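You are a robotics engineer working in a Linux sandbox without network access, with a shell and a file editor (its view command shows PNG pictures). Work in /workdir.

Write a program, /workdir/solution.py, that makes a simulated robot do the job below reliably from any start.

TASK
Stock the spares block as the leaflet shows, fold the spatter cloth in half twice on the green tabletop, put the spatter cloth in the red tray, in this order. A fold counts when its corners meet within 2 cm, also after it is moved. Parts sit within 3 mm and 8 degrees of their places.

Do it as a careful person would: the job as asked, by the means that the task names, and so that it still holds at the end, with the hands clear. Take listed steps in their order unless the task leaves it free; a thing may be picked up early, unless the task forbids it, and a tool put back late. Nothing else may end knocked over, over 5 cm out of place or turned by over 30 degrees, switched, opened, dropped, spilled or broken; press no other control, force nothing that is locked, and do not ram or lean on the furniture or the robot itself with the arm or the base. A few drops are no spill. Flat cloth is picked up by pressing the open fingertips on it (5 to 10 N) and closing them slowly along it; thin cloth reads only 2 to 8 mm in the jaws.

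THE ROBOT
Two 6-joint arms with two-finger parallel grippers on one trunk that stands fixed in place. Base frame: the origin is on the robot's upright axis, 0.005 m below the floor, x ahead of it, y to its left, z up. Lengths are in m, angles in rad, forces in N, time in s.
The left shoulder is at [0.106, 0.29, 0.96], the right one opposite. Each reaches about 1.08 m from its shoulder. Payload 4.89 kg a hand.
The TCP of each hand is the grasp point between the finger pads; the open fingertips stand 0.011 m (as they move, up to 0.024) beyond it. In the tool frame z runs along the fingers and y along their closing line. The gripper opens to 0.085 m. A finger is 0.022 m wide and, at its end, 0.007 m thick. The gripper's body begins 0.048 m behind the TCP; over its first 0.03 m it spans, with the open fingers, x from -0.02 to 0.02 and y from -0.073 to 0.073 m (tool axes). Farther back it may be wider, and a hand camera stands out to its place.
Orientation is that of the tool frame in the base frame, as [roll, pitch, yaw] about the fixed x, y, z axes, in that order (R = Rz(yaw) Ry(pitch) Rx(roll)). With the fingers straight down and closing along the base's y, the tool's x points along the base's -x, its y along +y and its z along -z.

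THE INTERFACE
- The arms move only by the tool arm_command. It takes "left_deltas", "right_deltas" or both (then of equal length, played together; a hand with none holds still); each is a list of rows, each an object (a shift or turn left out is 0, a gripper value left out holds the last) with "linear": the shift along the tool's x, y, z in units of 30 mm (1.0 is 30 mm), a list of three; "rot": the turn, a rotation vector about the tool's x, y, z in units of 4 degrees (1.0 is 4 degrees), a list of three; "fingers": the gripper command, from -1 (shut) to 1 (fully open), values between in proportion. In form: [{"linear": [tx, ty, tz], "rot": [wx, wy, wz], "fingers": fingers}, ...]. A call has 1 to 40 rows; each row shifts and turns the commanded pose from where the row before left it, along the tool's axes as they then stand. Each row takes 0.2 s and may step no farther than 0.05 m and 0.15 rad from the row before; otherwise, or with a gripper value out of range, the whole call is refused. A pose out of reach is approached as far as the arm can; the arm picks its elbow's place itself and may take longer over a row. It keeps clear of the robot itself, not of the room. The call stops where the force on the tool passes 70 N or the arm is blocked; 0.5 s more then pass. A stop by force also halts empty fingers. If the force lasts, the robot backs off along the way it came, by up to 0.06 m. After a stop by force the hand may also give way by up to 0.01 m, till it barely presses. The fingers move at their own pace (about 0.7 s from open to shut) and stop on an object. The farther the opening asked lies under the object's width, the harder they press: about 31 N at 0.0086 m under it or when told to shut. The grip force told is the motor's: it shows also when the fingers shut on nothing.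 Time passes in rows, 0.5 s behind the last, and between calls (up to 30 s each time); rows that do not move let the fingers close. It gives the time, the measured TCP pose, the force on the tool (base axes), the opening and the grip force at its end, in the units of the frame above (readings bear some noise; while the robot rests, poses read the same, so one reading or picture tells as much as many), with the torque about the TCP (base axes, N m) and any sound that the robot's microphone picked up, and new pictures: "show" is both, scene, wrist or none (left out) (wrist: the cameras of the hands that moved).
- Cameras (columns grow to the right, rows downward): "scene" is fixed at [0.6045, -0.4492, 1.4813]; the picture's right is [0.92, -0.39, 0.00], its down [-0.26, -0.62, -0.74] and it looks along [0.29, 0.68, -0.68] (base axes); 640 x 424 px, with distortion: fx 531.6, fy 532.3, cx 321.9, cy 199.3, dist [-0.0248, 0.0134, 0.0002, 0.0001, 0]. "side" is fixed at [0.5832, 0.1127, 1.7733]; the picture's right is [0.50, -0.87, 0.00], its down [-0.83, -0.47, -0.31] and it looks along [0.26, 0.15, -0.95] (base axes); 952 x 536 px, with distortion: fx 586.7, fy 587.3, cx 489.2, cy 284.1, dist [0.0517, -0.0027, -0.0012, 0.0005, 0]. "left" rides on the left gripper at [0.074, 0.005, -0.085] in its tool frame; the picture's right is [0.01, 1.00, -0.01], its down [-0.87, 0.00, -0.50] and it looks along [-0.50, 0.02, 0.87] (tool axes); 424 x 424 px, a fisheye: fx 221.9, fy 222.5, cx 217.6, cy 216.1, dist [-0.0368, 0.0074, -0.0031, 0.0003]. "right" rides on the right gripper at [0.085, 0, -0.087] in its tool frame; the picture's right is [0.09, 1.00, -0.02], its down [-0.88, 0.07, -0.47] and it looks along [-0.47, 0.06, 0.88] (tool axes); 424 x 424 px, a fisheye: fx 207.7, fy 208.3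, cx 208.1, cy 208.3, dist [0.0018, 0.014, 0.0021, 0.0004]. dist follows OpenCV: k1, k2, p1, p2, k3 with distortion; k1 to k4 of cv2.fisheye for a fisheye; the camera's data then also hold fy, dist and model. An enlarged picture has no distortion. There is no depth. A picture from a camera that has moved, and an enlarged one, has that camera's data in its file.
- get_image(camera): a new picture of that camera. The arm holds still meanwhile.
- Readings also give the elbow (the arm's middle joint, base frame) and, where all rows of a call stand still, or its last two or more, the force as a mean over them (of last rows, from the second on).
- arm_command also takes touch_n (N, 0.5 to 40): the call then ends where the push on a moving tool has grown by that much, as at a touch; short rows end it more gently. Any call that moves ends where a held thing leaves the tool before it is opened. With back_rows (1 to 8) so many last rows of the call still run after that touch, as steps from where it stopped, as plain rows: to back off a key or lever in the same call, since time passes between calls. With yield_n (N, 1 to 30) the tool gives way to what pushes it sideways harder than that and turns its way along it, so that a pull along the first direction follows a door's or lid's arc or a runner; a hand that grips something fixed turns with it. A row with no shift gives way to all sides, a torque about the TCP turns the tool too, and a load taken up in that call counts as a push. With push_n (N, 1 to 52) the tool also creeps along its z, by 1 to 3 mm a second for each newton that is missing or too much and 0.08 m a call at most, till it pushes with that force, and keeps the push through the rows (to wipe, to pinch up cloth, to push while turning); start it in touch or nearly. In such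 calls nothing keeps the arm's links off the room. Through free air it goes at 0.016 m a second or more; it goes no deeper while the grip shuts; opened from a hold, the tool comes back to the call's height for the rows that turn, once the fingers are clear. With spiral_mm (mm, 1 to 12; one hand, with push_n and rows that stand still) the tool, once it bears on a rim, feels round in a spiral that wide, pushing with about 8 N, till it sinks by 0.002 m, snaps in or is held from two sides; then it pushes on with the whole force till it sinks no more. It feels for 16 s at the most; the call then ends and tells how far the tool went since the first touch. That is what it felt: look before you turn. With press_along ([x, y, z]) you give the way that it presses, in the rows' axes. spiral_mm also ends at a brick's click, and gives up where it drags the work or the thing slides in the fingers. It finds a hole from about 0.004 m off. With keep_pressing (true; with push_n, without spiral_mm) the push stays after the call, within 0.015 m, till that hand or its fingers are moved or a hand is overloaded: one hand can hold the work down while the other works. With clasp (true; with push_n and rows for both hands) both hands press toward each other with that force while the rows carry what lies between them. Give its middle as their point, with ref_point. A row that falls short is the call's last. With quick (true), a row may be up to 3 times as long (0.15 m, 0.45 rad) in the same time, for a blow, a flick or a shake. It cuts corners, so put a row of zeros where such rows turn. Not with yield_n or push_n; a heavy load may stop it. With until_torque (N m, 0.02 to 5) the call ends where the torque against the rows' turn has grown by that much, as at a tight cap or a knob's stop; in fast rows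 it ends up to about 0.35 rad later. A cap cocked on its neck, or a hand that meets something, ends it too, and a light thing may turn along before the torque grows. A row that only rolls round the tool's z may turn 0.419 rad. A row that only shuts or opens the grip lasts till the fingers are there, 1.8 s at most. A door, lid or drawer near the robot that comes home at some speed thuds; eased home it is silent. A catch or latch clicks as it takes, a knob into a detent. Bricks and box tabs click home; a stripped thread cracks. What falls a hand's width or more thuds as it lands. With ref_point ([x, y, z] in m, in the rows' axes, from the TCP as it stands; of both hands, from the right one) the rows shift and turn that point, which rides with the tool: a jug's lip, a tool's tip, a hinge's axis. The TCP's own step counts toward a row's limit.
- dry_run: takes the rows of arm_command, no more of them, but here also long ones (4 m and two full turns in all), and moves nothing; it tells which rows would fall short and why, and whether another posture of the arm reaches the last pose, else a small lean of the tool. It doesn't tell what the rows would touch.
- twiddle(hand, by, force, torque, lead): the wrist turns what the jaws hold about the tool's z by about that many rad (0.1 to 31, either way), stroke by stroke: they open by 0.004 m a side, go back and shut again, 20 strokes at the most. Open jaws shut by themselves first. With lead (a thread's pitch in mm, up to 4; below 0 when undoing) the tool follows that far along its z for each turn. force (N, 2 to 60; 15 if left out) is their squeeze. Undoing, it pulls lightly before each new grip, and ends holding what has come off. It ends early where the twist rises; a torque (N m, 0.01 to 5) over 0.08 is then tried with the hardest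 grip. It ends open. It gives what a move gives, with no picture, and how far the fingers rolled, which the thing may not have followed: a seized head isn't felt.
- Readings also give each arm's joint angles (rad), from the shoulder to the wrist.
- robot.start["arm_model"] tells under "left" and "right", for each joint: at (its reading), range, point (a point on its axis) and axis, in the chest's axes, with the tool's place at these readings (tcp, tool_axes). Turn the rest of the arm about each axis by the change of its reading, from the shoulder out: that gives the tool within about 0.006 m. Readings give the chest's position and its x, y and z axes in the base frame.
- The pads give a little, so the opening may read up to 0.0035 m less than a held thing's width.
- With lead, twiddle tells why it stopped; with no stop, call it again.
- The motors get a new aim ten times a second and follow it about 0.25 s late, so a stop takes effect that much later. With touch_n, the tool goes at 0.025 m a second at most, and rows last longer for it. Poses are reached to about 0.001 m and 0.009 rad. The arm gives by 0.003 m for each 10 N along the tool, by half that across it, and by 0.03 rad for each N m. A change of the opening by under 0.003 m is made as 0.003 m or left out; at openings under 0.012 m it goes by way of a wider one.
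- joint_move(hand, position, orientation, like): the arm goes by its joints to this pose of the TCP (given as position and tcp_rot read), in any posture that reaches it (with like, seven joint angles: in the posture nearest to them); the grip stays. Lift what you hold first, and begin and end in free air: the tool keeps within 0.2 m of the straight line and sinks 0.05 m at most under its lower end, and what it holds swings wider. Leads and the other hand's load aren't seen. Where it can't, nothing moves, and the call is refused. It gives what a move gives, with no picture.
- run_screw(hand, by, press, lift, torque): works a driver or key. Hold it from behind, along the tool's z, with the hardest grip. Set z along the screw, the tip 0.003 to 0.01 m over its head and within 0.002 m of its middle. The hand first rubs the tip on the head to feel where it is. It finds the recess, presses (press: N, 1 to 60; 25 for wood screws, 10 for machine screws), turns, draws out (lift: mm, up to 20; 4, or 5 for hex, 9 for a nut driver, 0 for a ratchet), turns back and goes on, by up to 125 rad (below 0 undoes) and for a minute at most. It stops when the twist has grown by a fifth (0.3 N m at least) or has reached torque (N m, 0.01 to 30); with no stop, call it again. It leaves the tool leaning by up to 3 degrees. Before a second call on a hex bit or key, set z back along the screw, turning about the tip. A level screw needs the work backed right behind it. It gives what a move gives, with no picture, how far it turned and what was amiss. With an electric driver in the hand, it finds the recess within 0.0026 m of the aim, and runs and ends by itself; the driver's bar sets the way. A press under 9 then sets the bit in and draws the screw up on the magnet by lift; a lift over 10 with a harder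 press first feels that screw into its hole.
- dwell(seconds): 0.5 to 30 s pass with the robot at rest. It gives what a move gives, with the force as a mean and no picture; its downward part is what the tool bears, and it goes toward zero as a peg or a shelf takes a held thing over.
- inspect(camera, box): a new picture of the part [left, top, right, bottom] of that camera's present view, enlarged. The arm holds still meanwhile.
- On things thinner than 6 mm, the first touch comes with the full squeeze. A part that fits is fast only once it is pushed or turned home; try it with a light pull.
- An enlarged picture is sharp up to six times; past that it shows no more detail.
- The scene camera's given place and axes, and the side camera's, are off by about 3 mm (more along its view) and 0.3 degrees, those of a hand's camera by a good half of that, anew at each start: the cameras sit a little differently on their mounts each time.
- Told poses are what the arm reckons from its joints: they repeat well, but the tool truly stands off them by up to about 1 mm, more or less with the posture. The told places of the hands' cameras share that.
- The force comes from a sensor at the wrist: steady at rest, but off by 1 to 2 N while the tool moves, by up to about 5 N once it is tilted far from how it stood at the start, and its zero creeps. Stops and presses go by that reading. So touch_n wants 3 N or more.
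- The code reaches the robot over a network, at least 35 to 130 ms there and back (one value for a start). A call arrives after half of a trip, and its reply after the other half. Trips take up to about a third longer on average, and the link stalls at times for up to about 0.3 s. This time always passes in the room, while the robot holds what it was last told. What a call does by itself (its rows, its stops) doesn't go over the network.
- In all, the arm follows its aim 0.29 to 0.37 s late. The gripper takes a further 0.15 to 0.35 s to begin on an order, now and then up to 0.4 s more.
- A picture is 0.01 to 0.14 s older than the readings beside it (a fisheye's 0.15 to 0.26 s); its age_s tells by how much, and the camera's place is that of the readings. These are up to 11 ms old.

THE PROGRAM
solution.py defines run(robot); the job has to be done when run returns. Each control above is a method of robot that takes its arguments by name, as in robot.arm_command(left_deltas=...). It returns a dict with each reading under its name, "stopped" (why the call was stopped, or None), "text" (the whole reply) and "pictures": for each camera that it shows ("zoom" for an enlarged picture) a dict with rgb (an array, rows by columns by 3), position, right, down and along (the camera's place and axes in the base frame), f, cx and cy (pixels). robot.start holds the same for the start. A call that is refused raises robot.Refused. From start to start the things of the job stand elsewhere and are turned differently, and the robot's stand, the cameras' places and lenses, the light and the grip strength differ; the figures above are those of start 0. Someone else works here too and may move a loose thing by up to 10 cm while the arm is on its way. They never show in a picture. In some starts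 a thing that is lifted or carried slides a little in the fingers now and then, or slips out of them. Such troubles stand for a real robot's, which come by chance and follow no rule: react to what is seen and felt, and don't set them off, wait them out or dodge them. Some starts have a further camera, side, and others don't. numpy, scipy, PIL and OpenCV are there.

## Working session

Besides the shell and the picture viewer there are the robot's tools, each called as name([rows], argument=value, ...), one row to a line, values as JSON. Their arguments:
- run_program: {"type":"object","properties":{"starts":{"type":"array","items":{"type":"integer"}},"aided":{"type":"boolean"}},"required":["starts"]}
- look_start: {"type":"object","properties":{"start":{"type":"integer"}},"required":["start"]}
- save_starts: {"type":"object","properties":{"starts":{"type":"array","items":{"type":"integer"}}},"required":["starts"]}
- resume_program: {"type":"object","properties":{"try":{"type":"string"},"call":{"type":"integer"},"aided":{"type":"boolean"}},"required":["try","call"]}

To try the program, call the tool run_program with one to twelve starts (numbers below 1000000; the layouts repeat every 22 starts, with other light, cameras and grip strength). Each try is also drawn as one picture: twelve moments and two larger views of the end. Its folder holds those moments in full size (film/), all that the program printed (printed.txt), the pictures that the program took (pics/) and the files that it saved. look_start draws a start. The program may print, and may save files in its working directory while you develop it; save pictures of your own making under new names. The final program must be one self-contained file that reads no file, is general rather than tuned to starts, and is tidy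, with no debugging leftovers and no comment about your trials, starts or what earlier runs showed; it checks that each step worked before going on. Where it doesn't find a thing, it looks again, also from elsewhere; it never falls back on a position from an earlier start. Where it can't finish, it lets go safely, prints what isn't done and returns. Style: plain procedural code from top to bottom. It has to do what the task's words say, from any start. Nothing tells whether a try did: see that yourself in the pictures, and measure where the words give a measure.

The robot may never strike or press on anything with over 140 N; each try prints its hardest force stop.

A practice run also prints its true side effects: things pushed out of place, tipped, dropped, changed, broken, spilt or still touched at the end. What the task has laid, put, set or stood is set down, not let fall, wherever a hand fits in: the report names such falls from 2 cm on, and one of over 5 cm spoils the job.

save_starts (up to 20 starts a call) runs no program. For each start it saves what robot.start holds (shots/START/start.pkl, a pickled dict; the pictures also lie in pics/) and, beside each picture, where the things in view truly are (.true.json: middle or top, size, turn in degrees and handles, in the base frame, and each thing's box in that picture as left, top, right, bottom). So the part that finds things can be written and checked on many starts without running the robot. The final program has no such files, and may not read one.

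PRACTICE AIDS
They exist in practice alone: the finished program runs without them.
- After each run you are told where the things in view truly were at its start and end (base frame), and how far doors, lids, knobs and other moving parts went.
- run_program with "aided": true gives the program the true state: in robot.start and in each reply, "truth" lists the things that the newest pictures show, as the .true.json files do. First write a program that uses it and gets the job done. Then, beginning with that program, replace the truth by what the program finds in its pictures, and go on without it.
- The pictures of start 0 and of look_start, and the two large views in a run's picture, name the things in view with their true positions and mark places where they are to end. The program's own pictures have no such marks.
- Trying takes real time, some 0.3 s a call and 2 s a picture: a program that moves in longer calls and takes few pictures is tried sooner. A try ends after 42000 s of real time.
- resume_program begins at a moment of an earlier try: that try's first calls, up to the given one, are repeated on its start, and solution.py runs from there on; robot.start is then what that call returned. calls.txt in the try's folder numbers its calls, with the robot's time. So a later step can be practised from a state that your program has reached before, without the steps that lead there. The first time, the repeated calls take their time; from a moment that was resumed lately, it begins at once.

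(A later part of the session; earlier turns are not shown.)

```bash
cd /workdir && cat src/c_plan.py src/f_parts.py
```

```text
# ---------------------------------------------------------------- planning a grip

# The parts from the foot up: the outline as (height, radius), the radius that they rest on when lying,
# the height at which they are gripped from the side and the lowest that the fingers reach when gripped end on.
NOZZLE = {"name": "gas nozzle", "waist": 0.022, "lowest": 0.024, "rest": 0.0088, "sunk": 0.0, "opening": 0.032,
          "outline": np.array([(0, 0.0088), (0.038, 0.0088), (0.051, 0.0072)])}
TIP = {"name": "contact tip", "waist": 0.02, "lowest": 0.016, "rest": 0.0059, "sunk": 0.0117, "opening": 0.026,
       "outline": np.array([(0, 0.0039), (0.012, 0.0039), (0.0121, 0.0068), (0.0275, 0.0068), (0.0276, 0.003),
                            (0.038, 0.003), (0.0443, 0.002)])}
KINDS = (NOZZLE, TIP)
# The block's proportions. All of these are multiplied by the scale that is measured on the block.
BLOCK_LENGTH, BLOCK_WIDTH, BLOCK_HEIGHT, PEG_TOP, PITCH = 0.166, 0.073, 0.0231, 0.0461, 0.0414
PEG_RADIUS, HOLE_RADIUS, NOZZLE_MOUTH = 0.00365, 0.0042, 0.0058
TRAY_RIM, TRAY_FLOOR = 0.038, 0.004
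LEAST_SUPPORT = 0.4


def fingertip(opening):
    """How far the fingertips stand beyond the TCP."""
    return float(np.interp(opening, [0.015, 0.03, 0.045, 0.06, 0.085], [0.0241, 0.0235, 0.0217, 0.019, 0.011]))


def tip_pose(point, R, opening):
    """The pose with the middle between the fingertips over a point and their lowest edge at its height."""
    return point - fingertip(opening) * R[:, 2] + (0.011 * abs(R[2, 0]) + (opening / 2 + 0.007) * abs(R[2, 1])) * UP, R


def lean(direction, angle):
    """The direction of fingers that point down and, by the angle, the given way."""
    return unit(at_height(direction, 0)) * math.sin(angle) - UP * math.cos(angle)


def hand_boxes(opening):
    """One half of the hand as boxes in the tool frame, from the fingertip to the camera: low and high corners."""
    gap, end = opening / 2, fingertip(opening)
    boxes = np.array([(-0.011, 0.011, gap, gap + 0.009, end - 0.012, end),
                      (-0.011, 0.011, gap, gap + 0.012, end - 0.025, end - 0.012),
                      (-0.011, 0.011, gap, gap + 0.016, end - 0.037, end - 0.025),
                      (-0.014, 0.014, gap, gap + 0.024, end - 0.044, end - 0.037),
                      (-0.0195, 0.0195, gap, gap + 0.036, end - 0.056, end - 0.044),
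                      (-0.0195, 0.0195, 0.008, 0.062, -0.048, end - 0.056),
                      (-0.02, 0.02, -0.07, 0.07, -0.075, -0.048),
                      (-0.042, 0.042, -0.05, 0.05, -0.2, -0.075),
                      (-0.062, 0.0, -0.04, 0.04, -0.135, -0.085),
                      (0.04, 0.11, -0.03, 0.03, -0.12, -0.07)])
    return boxes[:, 0::2], boxes[:, 1::2]


def hand_points(opening):
    """Points on the hand behind its pads, in the tool frame."""
    low, high = (corner[3:] for corner in hand_boxes(opening))
    return np.array([(x, y, z) for a, b in zip(low, high) for x in (a[0], b[0]) for y in (-b[1], b[1])
                     for z in np.linspace(a[2], b[2], 3)])


def along_part(part, height):
    return part["foot"] + part["axis"] * height * S["scale"]


def standing(part):
    return part["axis"][2] > 0.7


def on_table(depth, side, height=0.0):
    """The point so far behind the table's front edge, at a place along it."""
    return S["inward"] * (S["front"] + depth) + S["leftward"] * side + UP * (S["top"] + height)


def depth_behind_edge(points):
    return points @ S["inward"] - S["front"]


def on_block(u, v, height):
    """Points given along the block, across it toward the pegs, and above the table."""
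    x, y, yaw = S["block"]
    offsets = np.multiply.outer(u, heading(yaw)) + np.multiply.outer(v, heading(yaw + math.pi / 2)) + height * UP
    return np.array([x, y, S["top"]]) + S["scale"] * offsets


def seats(kind, height=BLOCK_HEIGHT):
    """The four places of a kind of part."""
    return on_block((np.arange(4) - 1.5) * PITCH, np.full(4, PITCH / 2 if kind is NOZZLE else -PITCH / 2), height)


def seated_part(kind, index):
    return {"kind": kind, "foot": seats(kind, BLOCK_HEIGHT - kind["sunk"])[index], "axis": UP}


def obstacles(near, without=None):
    """Balls (x, y, z, radius) that fill the known things round a point."""
    balls = []
    for part in S["loose"] + list(S["seated"].values()):
        if part is not without:
            heights, radii = part["kind"]["outline"].T
            balls += [(*along_part(part, h), np.interp(h, heights, radii) * S["scale"])
                      for h in np.linspace(0.004, heights[-1] - 0.004, 7)]
    u, v = np.meshgrid(np.linspace(-0.5, 0.5, 24) * BLOCK_LENGTH, np.linspace(-0.5, 0.5, 11) * BLOCK_WIDTH)
    balls += [(*p, 0.0) for p in on_block(u.ravel(), v.ravel(), BLOCK_HEIGHT)]
    balls += [(*p, PEG_RADIUS) for drop in (0.003, 0.011, 0.019) for p in seats(NOZZLE, PEG_TOP - drop)]
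    corners = S["tray"]
    for a, b in zip(corners, np.roll(corners, 1, 0)):
        balls += [(*at_height(p, S["top"] + TRAY_RIM), 0.003) for p in np.linspace(a, b, 28)]
    balls = np.array(balls)
    return balls[np.linalg.norm(balls[:, :2] - near[:2], axis=1) < 0.16]


def clearance(pose, opening, balls):
    """The least distance of the hand from the balls."""
    q = (balls[:, :3] - pose[0]) @ pose[1]
    q[:, 1] = np.abs(q[:, 1])
    low, high = hand_boxes(opening)
    beyond = np.maximum(low - q[:, None], q[:, None] - high)
    distance = np.linalg.norm(np.maximum(beyond, 0), axis=2) + np.minimum(beyond.max(2), 0)
    return (distance.min(1) - balls[:, 3]).min(initial=0.05)


def room_cost(hand, pose, opening):
    """Infinite where the hand or the wrist would meet the table or what adjoins it; grows beyond the table's ends."""
    p, R = pose
    body = np.vstack([p + hand_points(opening) @ R.T, posture(hand, p, R)[2]])
    radius = np.append(np.zeros(len(body) - 3), [0.065] * 3)
    height, sideways = body[:, 2] - radius - S["top"], body @ S["leftward"]
    outside = np.maximum(sideways - S["ends"][1], S["ends"][0] - sideways) + radius
    over_table = body @ S["inward"] + radius > S["front"] - 0.011
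    if np.any((over_table & (height < 0.003)) | ((outside > -0.03) & (height < 0.02))):
        return math.inf
    return 20 * np.max(outside - 0.05, where=height < 0.29, initial=0.0)


def pose_cost(hand, pose, opening, balls):
    """How awkward a pose is: near to things, leaning, wound up, or out over the table's ends."""
    p, R = pose
    if not (reaches(hand, p, R) and reaches(hand, p + 0.09 * UP, R, 0.004)):
        return math.inf
    gap = clearance(pose, opening, balls)
    return (3 * math.exp(-gap / 0.002) + 0.5 * math.exp(-gap / 0.008) + 1.5 * (1 + R[2, 2])
            + 0.06 * abs(posture(hand, p, R)[1]) + room_cost(hand, pose, opening))


def lengthwise(part, closing):
    return abs(part["axis"] @ closing) > 0.7


def end_on(part, R):
    return standing(part) or R[:, 2] @ part["axis"] < -0.8


def opening_for(part, closing):
    kind = part["kind"]
    return kind["outline"][-1, 0] * S["scale"] + 0.012 if lengthwise(part, closing) else kind["opening"]


def grip_pose(part, closing, tilt):
    """The pose that has a part between the ends of the pads, leaning about the closing line."""
    R = tool_frame(turn(closing, tilt) @ -UP, closing)
    kind, axis = part["kind"], part["axis"]
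    length, level = kind["outline"][-1, 0], part["foot"][2] - kind["rest"] * S["scale"]
    end = fingertip(length if lengthwise(part, closing) else 0)
    corners = np.array([R @ [x, 0, end] for x in (-0.011, 0.011)])
    p = along_part(part, length / 2 if lengthwise(part, closing) else kind["waist"]) - (end - 0.007) * R[:, 2]
    if end_on(part, R):
        p += axis * ((along_part(part, kind["lowest"]) - p) @ axis - (corners @ axis).min())
    else:
        p += 0.007 * R[2, 0] * R[:, 0]
    return (p if standing(part) else at_height(p, level + 0.002 - corners[:, 2].min())), R


def in_hand(part, pose):
    """A part's foot and axis in the tool frame."""
    return (part["foot"] - pose[0]) @ pose[1], part["axis"] @ pose[1]


def standing_pose(held, foot, closing):
    """The pose that stands a held part upright with its foot at a point."""
    R = tool_frame(UP, closing) @ tool_frame(held[1], np.array([0.0, 1.0, 0.0])).T
    return foot - R @ held[0], R


def laying_pose(part, pose, laid):
    """The pose that lays a part, gripped where it lay, in another place."""
    swing = tool_frame(UP, laid["axis"]) @ tool_frame(UP, part["axis"]).T
    return laid["foot"] + swing @ (pose[0] - part["foot"]), swing @ pose[1]


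def level_directions(count, first=0.0):
    return [heading(first + angle) for angle in np.arange(count) * 2 * math.pi / count]


def cheapest(options):
    return min((option for option in options if option[0] < math.inf), key=lambda option: option[0], default=None)


def grips(hand, part, tilts):
    """The possible grips (cost, closing line, tilt) of a part, best first."""
    balls = obstacles(part["foot"], part)
    lines = level_directions(24) if standing(part) else level_directions(4, bearing(part["axis"]))
    options = [(pose_cost(hand, grip_pose(part, closing, tilt), opening_for(part, closing), balls)
                + 1.5 * lengthwise(part, closing), closing, tilt)
               for closing in lines for tilt in sorted({*tilts, *(-t for t in tilts)})]
    return sorted((option for option in options if option[0] < math.inf), key=lambda option: option[0])


def best_seating(hand, kind, held, seat):
    """The cost and the closing line of the best way to stand a held part on its seat, or None."""
    balls = obstacles(seat)
    balls = balls[(np.linalg.norm(balls[:, :2] - seat[:2], axis=1) > 0.005) & (balls[:, 2] > seat[2] + 0.001)]
    return cheapest((pose_cost(hand, standing_pose(held, seat, closing), kind["opening"] - 0.005, balls), closing)
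                    for closing in level_directions(24))


def seating_grip(hand, part, seat):
    """The best grip (cost, closing line, tilt) from which a part can be stood on its seat, or None."""
    options, seatings = [], {}
    for cost, closing, tilt in grips(hand, part, (0, 0.2, 0.4, 0.6, 0.75) if standing(part) else (1.2, 1.33, 1.45)):
        pose = grip_pose(part, closing, tilt)
        held = in_hand(part, pose)
        if standing(part) or (end_on(part, pose[1]) and pose[1][:, 2] @ S["inward"] > 0.6):
            if tilt not in seatings:
                seatings[tilt] = best_seating(hand, part["kind"], held, seat)
            if seatings[tilt]:
                options.append((cost + seatings[tilt][0] + (4 if standing(part) else 12) * (1 + held[1][2]), closing, tilt))
    return cheapest(options)


def lying_part(kind, waist, axis, level, shift=0.0):
    centre = at_height(waist, level + kind["rest"] * S["scale"])
    return {"kind": kind, "foot": centre + axis * (shift - kind["waist"]) * S["scale"], "axis": axis}


def free_places(part, seat):
    """Free spots by the table's front edge as (cost, point), best first."""
    places, level = [], seat @ S["leftward"]
    for side in np.arange(max(level - 0.3, S["ends"][0] + 0.05), min(level + 0.3, S["ends"][1] - 0.05), 0.025):
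        for depth in (0.06, 0.03):
            point = on_table(depth, side)
            balls = obstacles(point, part)
            room = min(0.05, (np.linalg.norm(balls[:, :2] - point[:2], axis=1) - balls[:, 3]).min(initial=1),
                       -depth_in(S["cloth"], point))
            if room > 0.022:
                places.append((2.6 - 40 * room - 10 * depth + abs(side - level), point))
    return sorted(places, key=lambda place: place[0])


def staging(hand, part, seat):
    """How to lay a part by the table's edge, top outward, so that it can be gripped end on; failing that, nearer.

    Gives (cost, closing line, tilt, the part as laid) or None.
    """
    firsts = grips(hand, part, (0, 0.25, 0.5, 0.7))[:6]
    everything, options, nearer = S["loose"], [], []
    S["loose"] = [other for other in everything if other is not part]
    for place_cost, point in free_places(part, seat):
        if options and place_cost > cheapest(options)[0] - 1.9:
            break
        balls = obstacles(point)
        for axis in [turn(UP, swing) @ -S["inward"] for swing in (0, 0.3, -0.3)] + [part["axis"]]:
            laid = lying_part(part["kind"], point, axis, S["top"])
            way = cheapest((place_cost + cost + pose_cost(hand, laying_pose(part, grip_pose(part, closing, tilt), laid),
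                                                          opening_for(part, closing), balls), closing, tilt, laid)
                           for cost, closing, tilt in firsts)
            if way and axis is part["axis"]:
                nearer.append((way[0] + 10 * np.linalg.norm((point - S["arm"][hand]["shoulder"])[:2]), *way[1:]))
            elif way and (second := seating_grip(hand, laid, seat)):
                options.append((way[0] + second[0], *way[1:]))
    S["loose"] = everything
    return cheapest(options) or cheapest(nearer)


def next_part(hand, kind):
    """Of the loose parts that are easy to grip, the one nearest to the pegs, where room will get scarce."""
    def urgency(part):
        cost = min([grip[0] for grip in grips(hand, part, (0, 0.3, 0.6))], default=1e6)
        return max(cost, 2.5) + np.linalg.norm(seats(NOZZLE) - part["foot"], axis=1).min()
    return min((part for part in S["loose"] if part["kind"] is kind), key=urgency, default=None)


def route_to(hand, pose, height=0.095):
    """Waypoints up, across and down to a pose, with all of the hand at least so high on the way across."""
    start = S["aim"][hand]
    if np.linalg.norm((pose[0] - start[0])[:2]) < 0.008 and angle_between(start[1], pose[1]) < 0.3:
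        return [(at_height(pose[0], max(pose[0][2], start[0][2] - 0.01)), pose[1]), pose]
    body = np.vstack([hand_points(0.03), [0, 0, fingertip(0) + 0.02]])
    level = S["top"] + height - min((body @ R[2]).min() for _, R in [start] + between(hand, start, pose, 12))
    return [(at_height(p, max(p[2], level)), R) for p, R in (start, pose)] + [pose]


def raised(pose, height):
    return pose[0] + height * UP, pose[1]


# ---------------------------------------------------------------- stocking the block

def holding(hand):
    return S["width"][hand] > 0.005


def look_at_part(hand, part):
    """Measure a part from close by; whether it is still about where it was."""
    middle = along_part(part, 0.024)
    picture = zoom(hand, middle, 0.045)
    seen = [refit_part(picture, part)]
    if seen[0]["support"] < 0.48:
        level = part["foot"][2] - (0 if standing(part) else part["kind"]["rest"] * S["scale"])
        seen += [other for other in find_parts(picture, middle, 0.06, level)
                 if other["kind"] is part["kind"] and np.linalg.norm(along_part(other, 0.024) - middle) < 0.018]
    best = max(seen, key=lambda other: other["support"])
    if best["support"] > LEAST_SUPPORT:
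        part.update(best)
    return best["support"] > LEAST_SUPPORT


def take(hand, part, closing, tilt):
    """Grip a part; gives how it sits in the hand, or None."""
    pose, opening = grip_pose(part, closing, tilt), opening_for(part, closing)
    if not go(hand, route_to(hand, raised(pose, 0.036 if standing(part) else 0.016)), opening=opening):
        return None
    level = 0.0
    if abs(tilt) < 1:
        move(hand, [pose], step=0.005, touch_n=4)
    elif move(hand, [raised(pose, -0.005)], step=0.002, touch_n=4)["stopped"]:
        level = (S["pose"][hand][0] - pose[0])[2] + 0.002
        move(hand, [raised(pose, level - 0.001)])
    if not arrived(hand, pose, 0.007):
        return None
    if set_fingers(hand, 0) < 0.009 * S["scale"]:
        set_fingers(hand, opening)
        return None
    S["taken"] = (S["aim"][hand], opening)
    return in_hand(part, raised(S["pose"][hand], -level))


def set_down(hand, pose, opening):
    """Lower what the hand holds to a pose, let go and lift the hand; whether it got there with the part."""
    if not (go(hand, route_to(hand, raised(pose, 0.014))) and holding(hand)):
        return False
    move(hand, [raised(pose, -0.0005)], step=0.003, touch_n=3)
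    set_fingers(hand, opening)
    S["taken"] = None
    return go(hand, [raised(pose, 0.06)])


def put_back(hand):
    """Return a held part to where it was taken, and leave the fingers open."""
    if S["taken"] and holding(hand):
        set_down(hand, *S["taken"])
    require(not (S["taken"] and holding(hand)), "a part could not be put back")
    S["taken"] = None


def hover_over_seat(hand, kind, held, index):
    """Carry a part over its seat and measure the block from there; gives the pose that stands it there, or None."""
    for _ in range(3):
        seat = seats(kind)[index]
        seating = best_seating(hand, kind, held, seat)
        if not seating:
            return None
        above = raised(standing_pose(held, seat, seating[1]), 0.044 if kind is NOZZLE else 0.032)
        if not (go(hand, route_to(hand, above)) and holding(hand)):
            return None
        if update_block(zoom(hand, seat + 0.01 * UP, 0.075), (0.002, 0.002, 0.02, 0), 0.34, seat):
            return standing_pose(held, seats(kind)[index], seating[1])
        find_work(hand)
    return None


def insert(hand, kind, pose):
    """Lower a held part onto its peg or into its hole, feeling for it if it meets the rim; whether it went on."""
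    start, end, enough = (0.034, 0.0005, 0.014) if kind is NOZZLE else (0.009, -0.008, -0.005)
    if not go(hand, [raised(pose, start)]):
        return False
    move(hand, [raised(pose, end)], step=0.004 if kind is NOZZLE else 0.002, touch_n=3)
    for radius in (4, 9):
        before = S["pose"][hand][0][2]
        if before < pose[0][2] + enough:
            return True
        send({hand: [S["aim"][hand]] * 2}, push_n=8, spiral_mm=radius, press_along=(-UP @ pose[1]).tolist())
        if S["pose"][hand][0][2] < before - 0.005:
            return True
    return False


def seat_part(hand, part, index):
    """Take one part to its seat, by way of the table's edge if it has to be gripped anew; whether it sits."""
    kind, seat = part["kind"], seats(part["kind"])[index]
    for _, closing, tilt in grips(hand, part, (0, 0.25, 0.5, 0.7))[:1]:
        plan = seating_grip(hand, part, seat) if standing(part) else staging(hand, part, seat)
        closing, tilt = plan[1:3] if plan else (closing, tilt)
        go(hand, route_to(hand, raised(grip_pose(part, closing, tilt), 0.06)), opening=opening_for(part, closing))
    for regrips in range(4):
        if not look_at_part(hand, part):
            return False
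        grip = seating_grip(hand, part, seat)
        if grip and (regrips or standing(part) or grip[0] < 3):
            break
        plan = staging(hand, part, seat)
        if grip and not plan:
            break
        if not (plan and regrips < 3 and take(hand, part, *plan[1:3])
                and set_down(hand, laying_pose(part, S["aim"][hand], plan[3]), opening_for(part, plan[1]))):
            return False
        part.update(plan[3])
    held = take(hand, part, *grip[1:])
    S["loose"] = [other for other in S["loose"] if other is not part]
    pose = held and hover_over_seat(hand, kind, held, index)
    if not (pose and insert(hand, kind, pose)):
        return False
    set_fingers(hand, S["width"][hand] + 0.009)
    S["taken"] = None
    move(hand, [(at_height(S["aim"][hand][0], pose[0][2] + 0.06), pose[1])], step=0.02)
    picture = zoom(hand, seat + 0.02 * UP, 0.08)
    update_block(picture, (0.0012, 0.0012, 0.015, 0), 0.3, seat)
    return check_seat(picture, kind, index)


def stock_block(hand):
    """The nozzles onto the pegs, then the contact tips into the holes, the farthest seat first."""
    hand, setbacks, fruitless = survey(hand, 0), 0, 0
    while kind := next((kind for kind in KINDS if missing(kind)), None):
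        index = max(missing(kind), key=lambda i: np.linalg.norm(seats(kind)[i] - S["arm"][hand]["shoulder"]))
        part = next_part(hand, kind)
        worked = part is not None and seat_part(hand, part, index)
        setbacks, fruitless = setbacks + (not worked), 0 if worked else fruitless + 1
        if not worked or len(S["seated"]) == 8:
            put_back(hand)
            require(setbacks < 16 and fruitless < 6, f"a {kind['name']} could not be {'seated' if part else 'found'}")
            hand = survey(hand, max(fruitless - 1, 0))
```

```bash
cd /workdir && cat src/d_see.py
```

```text
# ---------------------------------------------------------------- reading pictures

# The tones of a green tabletop, until they are measured for a camera.
USUAL_GREEN = np.array([-0.15, -0.15, 4.7])


def grid(centre, reach, pitch):
    """The points of a level square, rows along x and columns along y."""
    steps = np.arange(-round(reach / pitch), round(reach / pitch) + 1) * pitch
    return np.asarray(centre) + np.dstack([*np.meshgrid(steps, steps, indexing="ij"), np.zeros((len(steps),) * 2)])


def sample(picture, image, points):
    """The values of an image that belongs to a picture, at a two-dimensional array of points."""
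    pixels = np.clip(project(picture, points), -5, 5000).astype(np.float32)
    return cv2.remap(image, pixels[..., 0], pixels[..., 1], cv2.INTER_LINEAR)


def cover(mask, picture, points, value):
    """Paint what a convex thing covers in a picture."""
    points = points[(points - picture["position"]) @ picture["along"] > 0.01]
    if len(points) > 2:
        cv2.fillConvexPoly(mask, cv2.convexHull(np.int32(np.clip(project(picture, points), -3e4, 3e4))), value)


def unhidden(picture):
    """One where a picture is not covered by fingers, else zero."""
    mask = np.ones(picture["rgb"].shape[:2], np.float32)
    for (p, R), width in picture["hands"].values():
        for low, high in list(zip(*hand_boxes(width)))[:7]:
            corners = np.array(np.meshgrid(*zip(low - 0.002, high + 0.002))).reshape(3, -1).T
            for side in (1, -1):
                cover(mask, picture, p + corners * [1, side, 1] @ R.T, 0)
    return mask


def tones(rgb, blur=0.8):
    """Red against green, blue against green and lightness, as logarithms."""
    r, g, b = np.moveaxis(np.log(cv2.GaussianBlur(np.float32(rgb), (0, 0), blur) + 6), -1, 0)
    return np.dstack([r - g, b - g, (r + g + b) / 3])


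def top_view(picture, points, blur=0.8):
    """Red, blue and lightness against the green tabletop at the points of a grid, and where they are seen."""
    against = tones(sample(picture, picture["rgb"], points), blur) - S["green"].get(picture["camera"], USUAL_GREEN)
    seen = ndimage.binary_erosion(sample(picture, unhidden(picture), points) > 0.99, iterations=2, border_value=1)
    return (*np.moveaxis(against, -1, 0), seen)


def ramp(value, low, high):
    return np.float32(np.clip((value - low) / (high - low), 0, 1))


def patches(mask, opening=1):
    """The connected parts of a mask without its thin bits, largest first."""
    labels, count = ndimage.label(ndimage.binary_opening(mask, iterations=opening))
    sizes = np.bincount(labels.ravel(), minlength=count + 1)[1:]
    return [labels == index + 1 for index in np.argsort(-sizes)[:6]]


def rectangle(points):
    """The corners of the least rectangle round level points."""
    corners = cv2.boxPoints(cv2.minAreaRect(np.float32(points[:, :2] * 1000))) / 1000
    return np.column_stack([corners, np.full(4, points[0, 2])])


def depth_in(outline, point):
    """How far a point lies inside a level polygon; negative outside."""
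    return cv2.pointPolygonTest(np.float32(outline[:, :2]), (float(point[0]), float(point[1])), True)


def edge_map(picture, blur):
    """The structure tensor of the colour gradient, scaled so that any clear edge has a strength near one."""
    image = cv2.GaussianBlur(tones(picture["rgb"], 0.3) * np.float32([1, 1, 0.35]), (0, 0), blur)
    gx, gy = (cv2.Sobel(image, cv2.CV_32F, *order) / 8 for order in ((1, 0), (0, 1)))
    tensor = np.dstack([(gx * gx).sum(2), (gx * gy).sum(2), (gy * gy).sum(2)])
    strength = np.sqrt(tensor[..., 0] + tensor[..., 2])
    ceiling = cv2.dilate(strength, np.ones((2 * math.ceil(1.5 * blur) + 1,) * 2)) + 3 * np.median(strength) + 0.01 / blur
    return tensor * (unhidden(picture) / ceiling ** 2)[..., None]


def edge_support(picture, edges, points, tangents):
    """For contour points (candidates by points), how well the picture has an edge along each."""
    xx, xy, yy = np.moveaxis(sample(picture, edges, points), -1, 0)
    tx, ty = np.moveaxis(project(picture, points + 0.0005 * tangents) - project(picture, points), -1, 0)
    length = tx * tx + ty * ty + 1e-9
    crosswise = np.abs(xx * ty * ty - 2 * xy * tx * ty + yy * tx * tx) / length
    return np.sqrt(crosswise) - 0.5 * np.sqrt(np.abs(xx + yy - crosswise))


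def fit_contour(picture, contour, pivot, spread, share):
    """Shift (x, y), turn and scale a contour about a pivot onto a picture's edges: that change and its support.

    The support drops where less than the given share of the contour is in view.
    """
    points, tangents, weights = contour
    shown = weights * sample(picture, unhidden(picture), points[None])[0]
    weights = shown / max(shown.sum(), share * weights.sum())
    pixel = 0.001 / np.linalg.norm(np.diff(project(picture, [pivot, pivot + 0.001 * picture["right"]]), axis=0))
    draws = np.random.default_rng(0).standard_normal((14, 260, 4))
    best, shape, maps = np.zeros(4), np.diag(np.square(spread)), {}
    for draw in draws:
        changes = best + np.vstack([draw, np.zeros(4)]) @ np.linalg.cholesky(shape + 1e-14 * np.eye(4)).T
        blur = float(np.clip(round(math.sqrt(shape[0, 0] + shape[1, 1]) / pixel / 2.5), 1, 5))
        if blur not in maps:
            maps[blur] = edge_map(picture, blur)
        turns = Rotation.from_rotvec(np.outer(changes[:, 2], UP)).as_matrix().transpose(0, 2, 1)
        moved = pivot + (points - pivot) @ turns * (1 + changes[:, 3, None, None])
        moved[..., :2] += changes[:, None, :2]
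        support = edge_support(picture, maps[blur], moved, tangents @ turns) @ weights
        elite = changes[np.argsort(-support)[:12]]
        best, shape = elite[0], 0.7 * np.cov(elite.T) + 0.1 * shape
    return best, support.max()


def circle(centre, axis, radius, count=20):
    """Points of a circle, their tangents and their outward directions."""
    a = unit(cross(axis, UP if abs(axis[2]) < 0.9 else heading(0)))
    angles = np.arange(count) * 2 * math.pi / count
    outward = np.outer(np.cos(angles), a) + np.outer(np.sin(angles), cross(axis, a))
    return centre + radius * S["scale"] * outward, np.cross(axis, outward), outward


def line(a, b, count):
    return np.linspace(a, b, 2 * count + 1)[1::2], np.tile(unit(b - a), (count, 1))


def joined(pieces):
    """One contour (points, tangents, weights) from pieces (points, tangents, weight)."""
    return (np.vstack([piece[0] for piece in pieces]), np.vstack([piece[1] for piece in pieces]),
            np.concatenate([np.full(len(piece[0]), float(piece[2])) for piece in pieces]))


def hexagon_pieces(part, toward):
    """The edges that show of a contact tip's hexagon."""
    (low, radius), (high, _) = TIP["outline"][2:4]
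    low, high = along_part(part, low), along_part(part, high)
    corners = circle(np.zeros(3), part["axis"], radius, 6)[0]
    shown = (corners + np.roll(corners, 1, 0)) @ toward > 0
    pieces = [(*line(low + corner, high + corner, 7), 1) for corner in corners[shown | np.roll(shown, -1)]]
    for end, facing in ((low, -toward @ part["axis"]), (high, toward @ part["axis"])):
        pieces += [(*line(end + corners[k - 1], end + corners[k], 3), 1) for k in range(6) if shown[k] or facing > 0.3]
    return pieces


def part_contour(part, eye):
    """The edges of a part that show from a viewpoint: its flanks, shoulders and ends."""
    outline, axis = part["kind"]["outline"], part["axis"]
    toward = unit(eye - along_part(part, outline[-1, 0] / 2))
    side, facing = unit(cross(axis, toward)) * S["scale"], toward @ axis
    closed = np.vstack([(0, 0), outline, (outline[-1, 0], 0)])
    steps, pieces = list(zip(closed, closed[1:])), []
    if part["kind"] is TIP:
        steps, pieces = steps[:0 if standing(part) else 2] + steps[5:], hexagon_pieces(part, toward)
    for (h0, r0), (h1, r1) in steps:
        a, b = along_part(part, h0), along_part(part, h1)
        if h1 - h0 > 0.001:
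            count = round((h1 - h0) * math.sqrt(1 - facing ** 2) / 0.002)
            pieces += [(*line(a + sign * r0 * side, b + sign * r1 * side, count), 1) for sign in (1, -1)]
        else:
            points, tangents, outward = circle(a, axis, max(r0, r1))
            shown = (outward @ toward > 0.1 * math.sqrt(1 - facing ** 2)) | (np.sign(r0 - r1) * facing > 0.4)
            pieces.append((points[shown], tangents[shown], 150 * max(r0, r1)))
    if part["kind"] is NOZZLE and facing > 0.5:
        pieces.append((*circle(along_part(part, outline[-1, 0]), axis, NOZZLE_MOUTH)[:2], 2))
    return joined(pieces)


def block_contour():
    """The edges of the block: its top face, the empty holes and the bare pegs, or the nozzles on them."""
    corners = block_outline()
    pieces = [(*line(a, b, round(np.linalg.norm(b - a) / 0.006)), 1) for a, b in zip(corners, np.roll(corners, 1, 0))]
    for index, (hole, peg) in enumerate(zip(seats(TIP), seats(NOZZLE, PEG_TOP))):
        if (TIP["name"], index) not in S["seated"]:
            pieces.append((*circle(hole, UP, HOLE_RADIUS, 14)[:2], 2.5))
        if (NOZZLE["name"], index) not in S["seated"]:
            pieces.append((*circle(peg, UP, PEG_RADIUS, 10)[:2], 1))
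    return joined(pieces)


def block_outline(height=BLOCK_HEIGHT):
    return on_block(np.array([-1, 1, 1, -1]) * BLOCK_LENGTH / 2, np.array([-1, -1, 1, 1]) * BLOCK_WIDTH / 2, height)


# ---------------------------------------------------------------- finding the block and the parts

def refit_block(picture, spread, pivot=None):
    """The block's place and scale that suit a picture best, near the present ones, and their support."""
    middle = on_block(0.0, 0.0, 0.0)
    pivot = middle if pivot is None else at_height(pivot, middle[2])
    change, support = fit_contour(picture, block_contour(), pivot, spread, 0.25)
    middle = pivot + turn(UP, change[2]) @ (middle - pivot)
    return (*(middle[:2] + change[:2]), S["block"][2] + change[2]), S["scale"] * (1 + change[3]), support


def best_matches(image, shapes, band):
    """For each pixel, how well the best of the shapes covers bright pixels with dark ones round it, and which."""
    scores = []
    for shape in shapes:
        rim = ndimage.binary_dilation(shape, iterations=band) & ~ndimage.binary_dilation(shape)
        scores.append(cv2.filter2D(image, -1, np.float32(shape / shape.sum() - rim / rim.sum())))
    return np.max(scores, 0), np.argmax(scores, 0)


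def find_block(picture, centre):
    """Search a wide picture for the grey block; gives up to three places (x, y, yaw), each good for either way round."""
    points = grid(at_height(centre, S["top"] + BLOCK_HEIGHT), 0.45, 0.003)
    red, blue, light, seen = top_view(picture, points)
    grey = ramp(np.minimum(red, blue + 0.04), 0.03, 0.1) * ramp(red - blue, 0.3, 0.2) * ramp(light, 0.3, 0.1)
    grey *= seen & (points @ S["inward"] > S["front"] + 0.004)
    offsets, angles = grid(np.zeros(3), 0.11, 0.003), np.arange(36) * math.pi / 36
    score, which = best_matches(grey, [(abs(offsets @ heading(angle)) < BLOCK_LENGTH * S["scale"] / 2)
                                       & (abs(offsets @ heading(angle + math.pi / 2)) < BLOCK_WIDTH * S["scale"] / 2)
                                       for angle in angles], 5)
    return [(*points[at][:2], angles[which[at]]) for at in peaks(score, 20, 0.3)[:3]]


def peaks(score, apart, least):
    found = np.argwhere((score == ndimage.maximum_filter(score, 2 * apart + 1)) & (score > least))
    return sorted(map(tuple, found), key=lambda at: -score[at])


def refit_part(picture, part, spread=0.002):
    """A part as it suits a picture best near its present place, with its support."""
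    pivot = along_part(part, part["kind"]["waist"])
    twist = 0.3 * (part["kind"] is TIP) if standing(part) else 0.1
    change, support = fit_contour(picture, part_contour(part, picture["position"]), pivot, (spread, spread, twist, 0), 0.85)
    swing = turn(UP, change[2])
    return dict(part, foot=pivot + [*change[:2], 0] + swing @ (part["foot"] - pivot), axis=swing @ part["axis"],
                support=support)


def standing_candidates(picture, centre, reach, level):
    """Upright nozzles, by the copper ring round their dark mouths."""
    height = NOZZLE["outline"][-1, 0] * S["scale"]
    points = grid(at_height(centre, level + height), reach, 0.0008)
    red, blue, light, seen = top_view(picture, points, 0.6)

    def round_about(image, radius):
        return np.array([np.roll(image, np.rint(-radius * S["scale"] / 0.0008 * way[:2]).astype(int), (0, 1))
                         for way in level_directions(12)])

    step = np.sort(round_about(light, NOZZLE_MOUTH + 0.0008) - round_about(light, NOZZLE_MOUTH - 0.0016), 0)[1]
    score = step * seen * (np.sort(round_about(red - blue, NOZZLE_MOUTH + 0.0008), 0)[4] > 0.15)
    return [{"kind": NOZZLE, "foot": points[at] - height * UP, "axis": UP} for at in peaks(score, 8, 0.1)[:10]]


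def lying_candidates(picture, centre, reach, level, kind):
    """Lying parts of a kind, by their outlines in the colours of copper and brass."""
    points = grid(at_height(centre, level + kind["rest"] * S["scale"]), reach, 0.001)
    red, blue, light, seen = top_view(picture, points)
    rgb = sample(picture, picture["rgb"], points)
    rgb = rgb[tuple(ndimage.distance_transform_edt(~seen, return_distances=False, return_indices=True))]
    unlike = np.linalg.norm((tones(rgb) - tones(cv2.medianBlur(rgb, 61))) * [1, 1, 0.5], axis=2)
    metal = ramp(unlike, 0.12, 0.3) * np.maximum(ramp(red - blue, 0.2, 0.4), ramp(light, 0.4, 0.6)) * seen
    offsets, ways = grid(np.zeros(3), 0.038, 0.001) / S["scale"], level_directions(32)
    shapes = [abs(offsets @ cross(UP, way)) < np.interp(offsets @ way + kind["waist"], *kind["outline"].T, 0, 0)
              for way in ways]
    score, which = best_matches(np.float32(metal), shapes, 5)
    return [lying_part(kind, points[at], sign * ways[which[at]], level, shift * (kind["outline"][-1, 0] - 2 * kind["waist"]))
            for at in peaks(score, 8, 0.45 if kind is TIP else 0.55)[:8] for sign, shift in ((1, 0), (-1, -1))]


def part_shade(picture, part):
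    """The pixels that a part covers."""
    mask = np.zeros(picture["rgb"].shape[:2], np.uint8)
    cover(mask, picture, np.vstack([circle(along_part(part, h), part["axis"], r)[0] for h, r in part["kind"]["outline"]]), 1)
    return mask > 0


def find_parts(picture, centre, reach, level):
    """The loose parts that stand or lie at a level round a point, each with the support that its edges have."""
    taken = np.zeros(picture["rgb"].shape[:2], np.uint8)
    for a, b in zip(S["tray"], np.roll(S["tray"], 1, 0)):
        cover(taken, picture, np.array([at_height(end + 0.004 * way, S["top"] + height) for end in (a, b)
                                        for way in level_directions(6) for height in (0, TRAY_RIM)]), 1)
    for part in S["seated"].values():
        taken |= part_shade(picture, part)
    candidates = (standing_candidates(picture, centre, reach, level)
                  + [part for kind in KINDS for part in lying_candidates(picture, centre, reach, level, kind)])

    def is_free(part):
        shade = part_shade(picture, part)
        return shade.any() and taken[shade].mean() < 0.45

    parts = []
    for part in sorted((refit_part(picture, part) for part in candidates if is_free(part)), key=lambda p: -p["support"]):
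        if part["support"] > LEAST_SUPPORT and is_free(part):
            taken |= part_shade(picture, part)
            parts.append(part)
    return parts


def update_block(picture, spread, least=LEAST_SUPPORT, pivot=None):
    """Take the block's place from a picture if it shows the block near the present one."""
    block, scale, support = refit_block(picture, spread, pivot)
    if support > least:
        S["block"], S["scale"] = block, scale
        S["seated"] = {(name, index): seated_part(part["kind"], index) for (name, index), part in S["seated"].items()}
    return support > least


def search_block(picture, places, resize):
    """Take the best of some rough places of the block if the picture bears it out.

    The holes and pegs tell which way round an empty block stands; a stocked one is taken not to have turned about.
    """
    before, spread, fits = S["block"], (0.004, 0.004, 0.04, resize), []
    for x, y, yaw in places:
        for way in (yaw, yaw + math.pi):
            if not S["seated"] or math.cos(way - before[2]) > 0:
                S["block"] = (x, y, way)
                fits.append(refit_block(picture, spread))
    S["block"] = max(fits, key=lambda fit: fit[2], default=(before,))[0]
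    if fits and update_block(picture, spread, 0.33):
        return True
    S["block"] = before
    return False


def check_seat(picture, kind, index):
    """Note whether a picture shows a part upright and home on its seat."""
    part = seated_part(kind, index)
    seen = refit_part(picture, part, 0.0012)
    S["seated"].pop((kind["name"], index), None)
    if seen["support"] > 0.33 and np.linalg.norm(seen["foot"] - part["foot"]) < 0.004:
        S["seated"][kind["name"], index] = part
    return (kind["name"], index) in S["seated"]


# ---------------------------------------------------------------- finding the tray, the table and the cloth

def find_tray(picture, centre, reach):
    """The area that shows of the red tray and its corners, or no area and None."""
    mask = True
    for height in (TRAY_RIM, 0):
        points = grid(at_height(centre, S["top"] + height), reach, 0.003)
        red, blue, light, seen = top_view(picture, points)
        mask = mask & seen & (red > 0.72) & (red + blue > 0.4) & (light > -1.6)
    for patch in patches(mask, 2):
        corners = rectangle(points[patch])
        sides, area = np.linalg.norm(corners[1:3] - corners[:2], axis=1), patch.sum() * 0.003 ** 2
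        if sides.max() < 0.3 and area > 0.008:
            return area, corners
    return 0.0, None


def measure_green(picture, centre):
    """Note the tones of the tabletop round a point as this camera gives them, unless they are known."""
    if picture["camera"] not in S["green"]:
        *tone, seen = top_view(picture, grid(at_height(centre, S["top"]), 0.26, 0.004))
        tone = np.dstack(tone)[seen]
        tone = tone[tone[:, 2] > np.percentile(tone[:, 2], 60) - 0.6]
        cast = tone[:, :2].max(1)
        S["green"][picture["camera"]] = USUAL_GREEN + np.median(tone[cast <= np.percentile(cast, 30)], 0)


def find_table(picture):
    """Note the green tabletop's front edge and how far it goes to either side."""
    points = grid(at_height(S["tray"].mean(0), S["top"]), 0.8, 0.004)
    red, blue, light, seen = top_view(picture, points, 1.0)
    for green in patches(seen & (abs(red) < 0.085) & (abs(blue) < 0.13) & (light > -0.55), 2)[:1]:
        rim = points[green & ~ndimage.binary_erosion(green) & ndimage.binary_erosion(seen, iterations=3)]
        depths = rim @ np.array([heading(bearing(S["tray"].mean(0)) + a) for a in np.arange(-1, 1, 0.005)]).T
        on_edge = depths < depths.min(0, initial=9) + 0.008
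        edge = rim[on_edge[:, on_edge.sum(0).argmax()]]
        if len(edge) > 50:
            along = cv2.fitLine(np.float32(edge[:, :2] * 1000), cv2.DIST_HUBER, 0, 0.01, 0.001)[:2, 0]
            inward = cross(at_height(along, 0), UP)
            S["inward"] = inward * np.sign(inward @ edge[0])
            S["leftward"] = cross(UP, S["inward"])
            S["front"] = np.median(edge @ S["inward"])
            right, left = np.percentile(rim @ S["leftward"], (1, 97))
            S["ends"] = (min(right, S.get("ends", [right])[0]), left)
            return True
    return False


def refit_edge(picture, side):
    """Measure the table's front edge finely about a place along it, from a camera that is over the table."""
    points, tangents = line(on_table(0, side - 0.24), on_table(0, side + 0.24), 120)
    bare = [depth_in(S["cloth"], point) < -0.02 for point in points]
    shifts = np.arange(-0.012, 0.012, 0.0003)
    points = points + shifts[:, None, None] * S["inward"]
    support = edge_support(picture, edge_map(picture, 1.0), points, tangents) @ bare / max(sum(bare), 40)
    if depth_behind_edge(picture["position"]) > 0 and support.max() > 0.3:
        S["front"] += shifts[support.argmax()]


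def cloth_points(pictures, centre, reach, pitch=0.002):
    """The points of the table's level that all pictures which show them have covered by the cloth, or None."""
    points = grid(at_height(centre, S["top"] + 0.003), reach, pitch)
    mask = (points @ S["leftward"] < S["ends"][1] - 0.03) & (depth_behind_edge(points) > -0.08)
    shown = False
    for picture in pictures:
        measure_green(picture, centre)
        red, blue, light, seen = top_view(picture, points)
        mask &= ~seen | ((red - blue > 0.42) & (red > 0.17) & (red + blue < 0.5) & (light > -1.3))
        shown = shown | seen
    margin = round(0.009 / pitch)
    for patch in patches(mask & shown, margin)[:1]:
        if patch.sum() * pitch ** 2 > 0.002:
            return points[ndimage.binary_dilation(patch, iterations=margin, mask=mask & shown)]
    return None


def cloth_shape(points, ahead):
    """The rectangle round the cloth, taken along its side nearest to a direction, and the cloth's corners in it."""
    box = rectangle(points)
    sides = box - np.roll(box, 1, 0)
    ahead = max(map(unit, sides), key=lambda side: side @ ahead)
    left = cross(UP, ahead)
    length, width, outline = abs(sides @ ahead).max(), abs(sides @ left).max(), hull(points)
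    return {"centre": at_height(box.mean(0), S["top"]), "ahead": ahead, "length": length, "width": width,
            "fill": cv2.contourArea(np.float32(outline[:, :2])) / (length * width), "outline": outline}


def near_edge(points, ahead):
    """The middle of the cloth's edge that faces the robot, the direction from it into the cloth, and its length."""
    a, b = (points[np.argmax(points @ (sign * cross(UP, ahead) - ahead))] for sign in (1, -1))
    return at_height((a + b) / 2, S["top"]), cross(unit(a - b), UP), np.linalg.norm(a - b)


def clutter(picture, centre):
    """The points round a place on the table that things other than the cloth cover."""
    points = grid(at_height(centre, S["top"]), 0.36, 0.004)
    red, blue, light, seen = top_view(picture, points)
    other = seen & ((blue > 0.15) | (red > 0.7)) & (depth_behind_edge(points) > 0.01)
    return np.vstack([points[ndimage.binary_opening(other, iterations=2)], obstacles(on_block(0.0, 0.0, 0.0))[:, :3]])


def hull(points):
    return points[cv2.convexHull(np.float32(points[:, :2]), returnPoints=False)[:, 0]]
```

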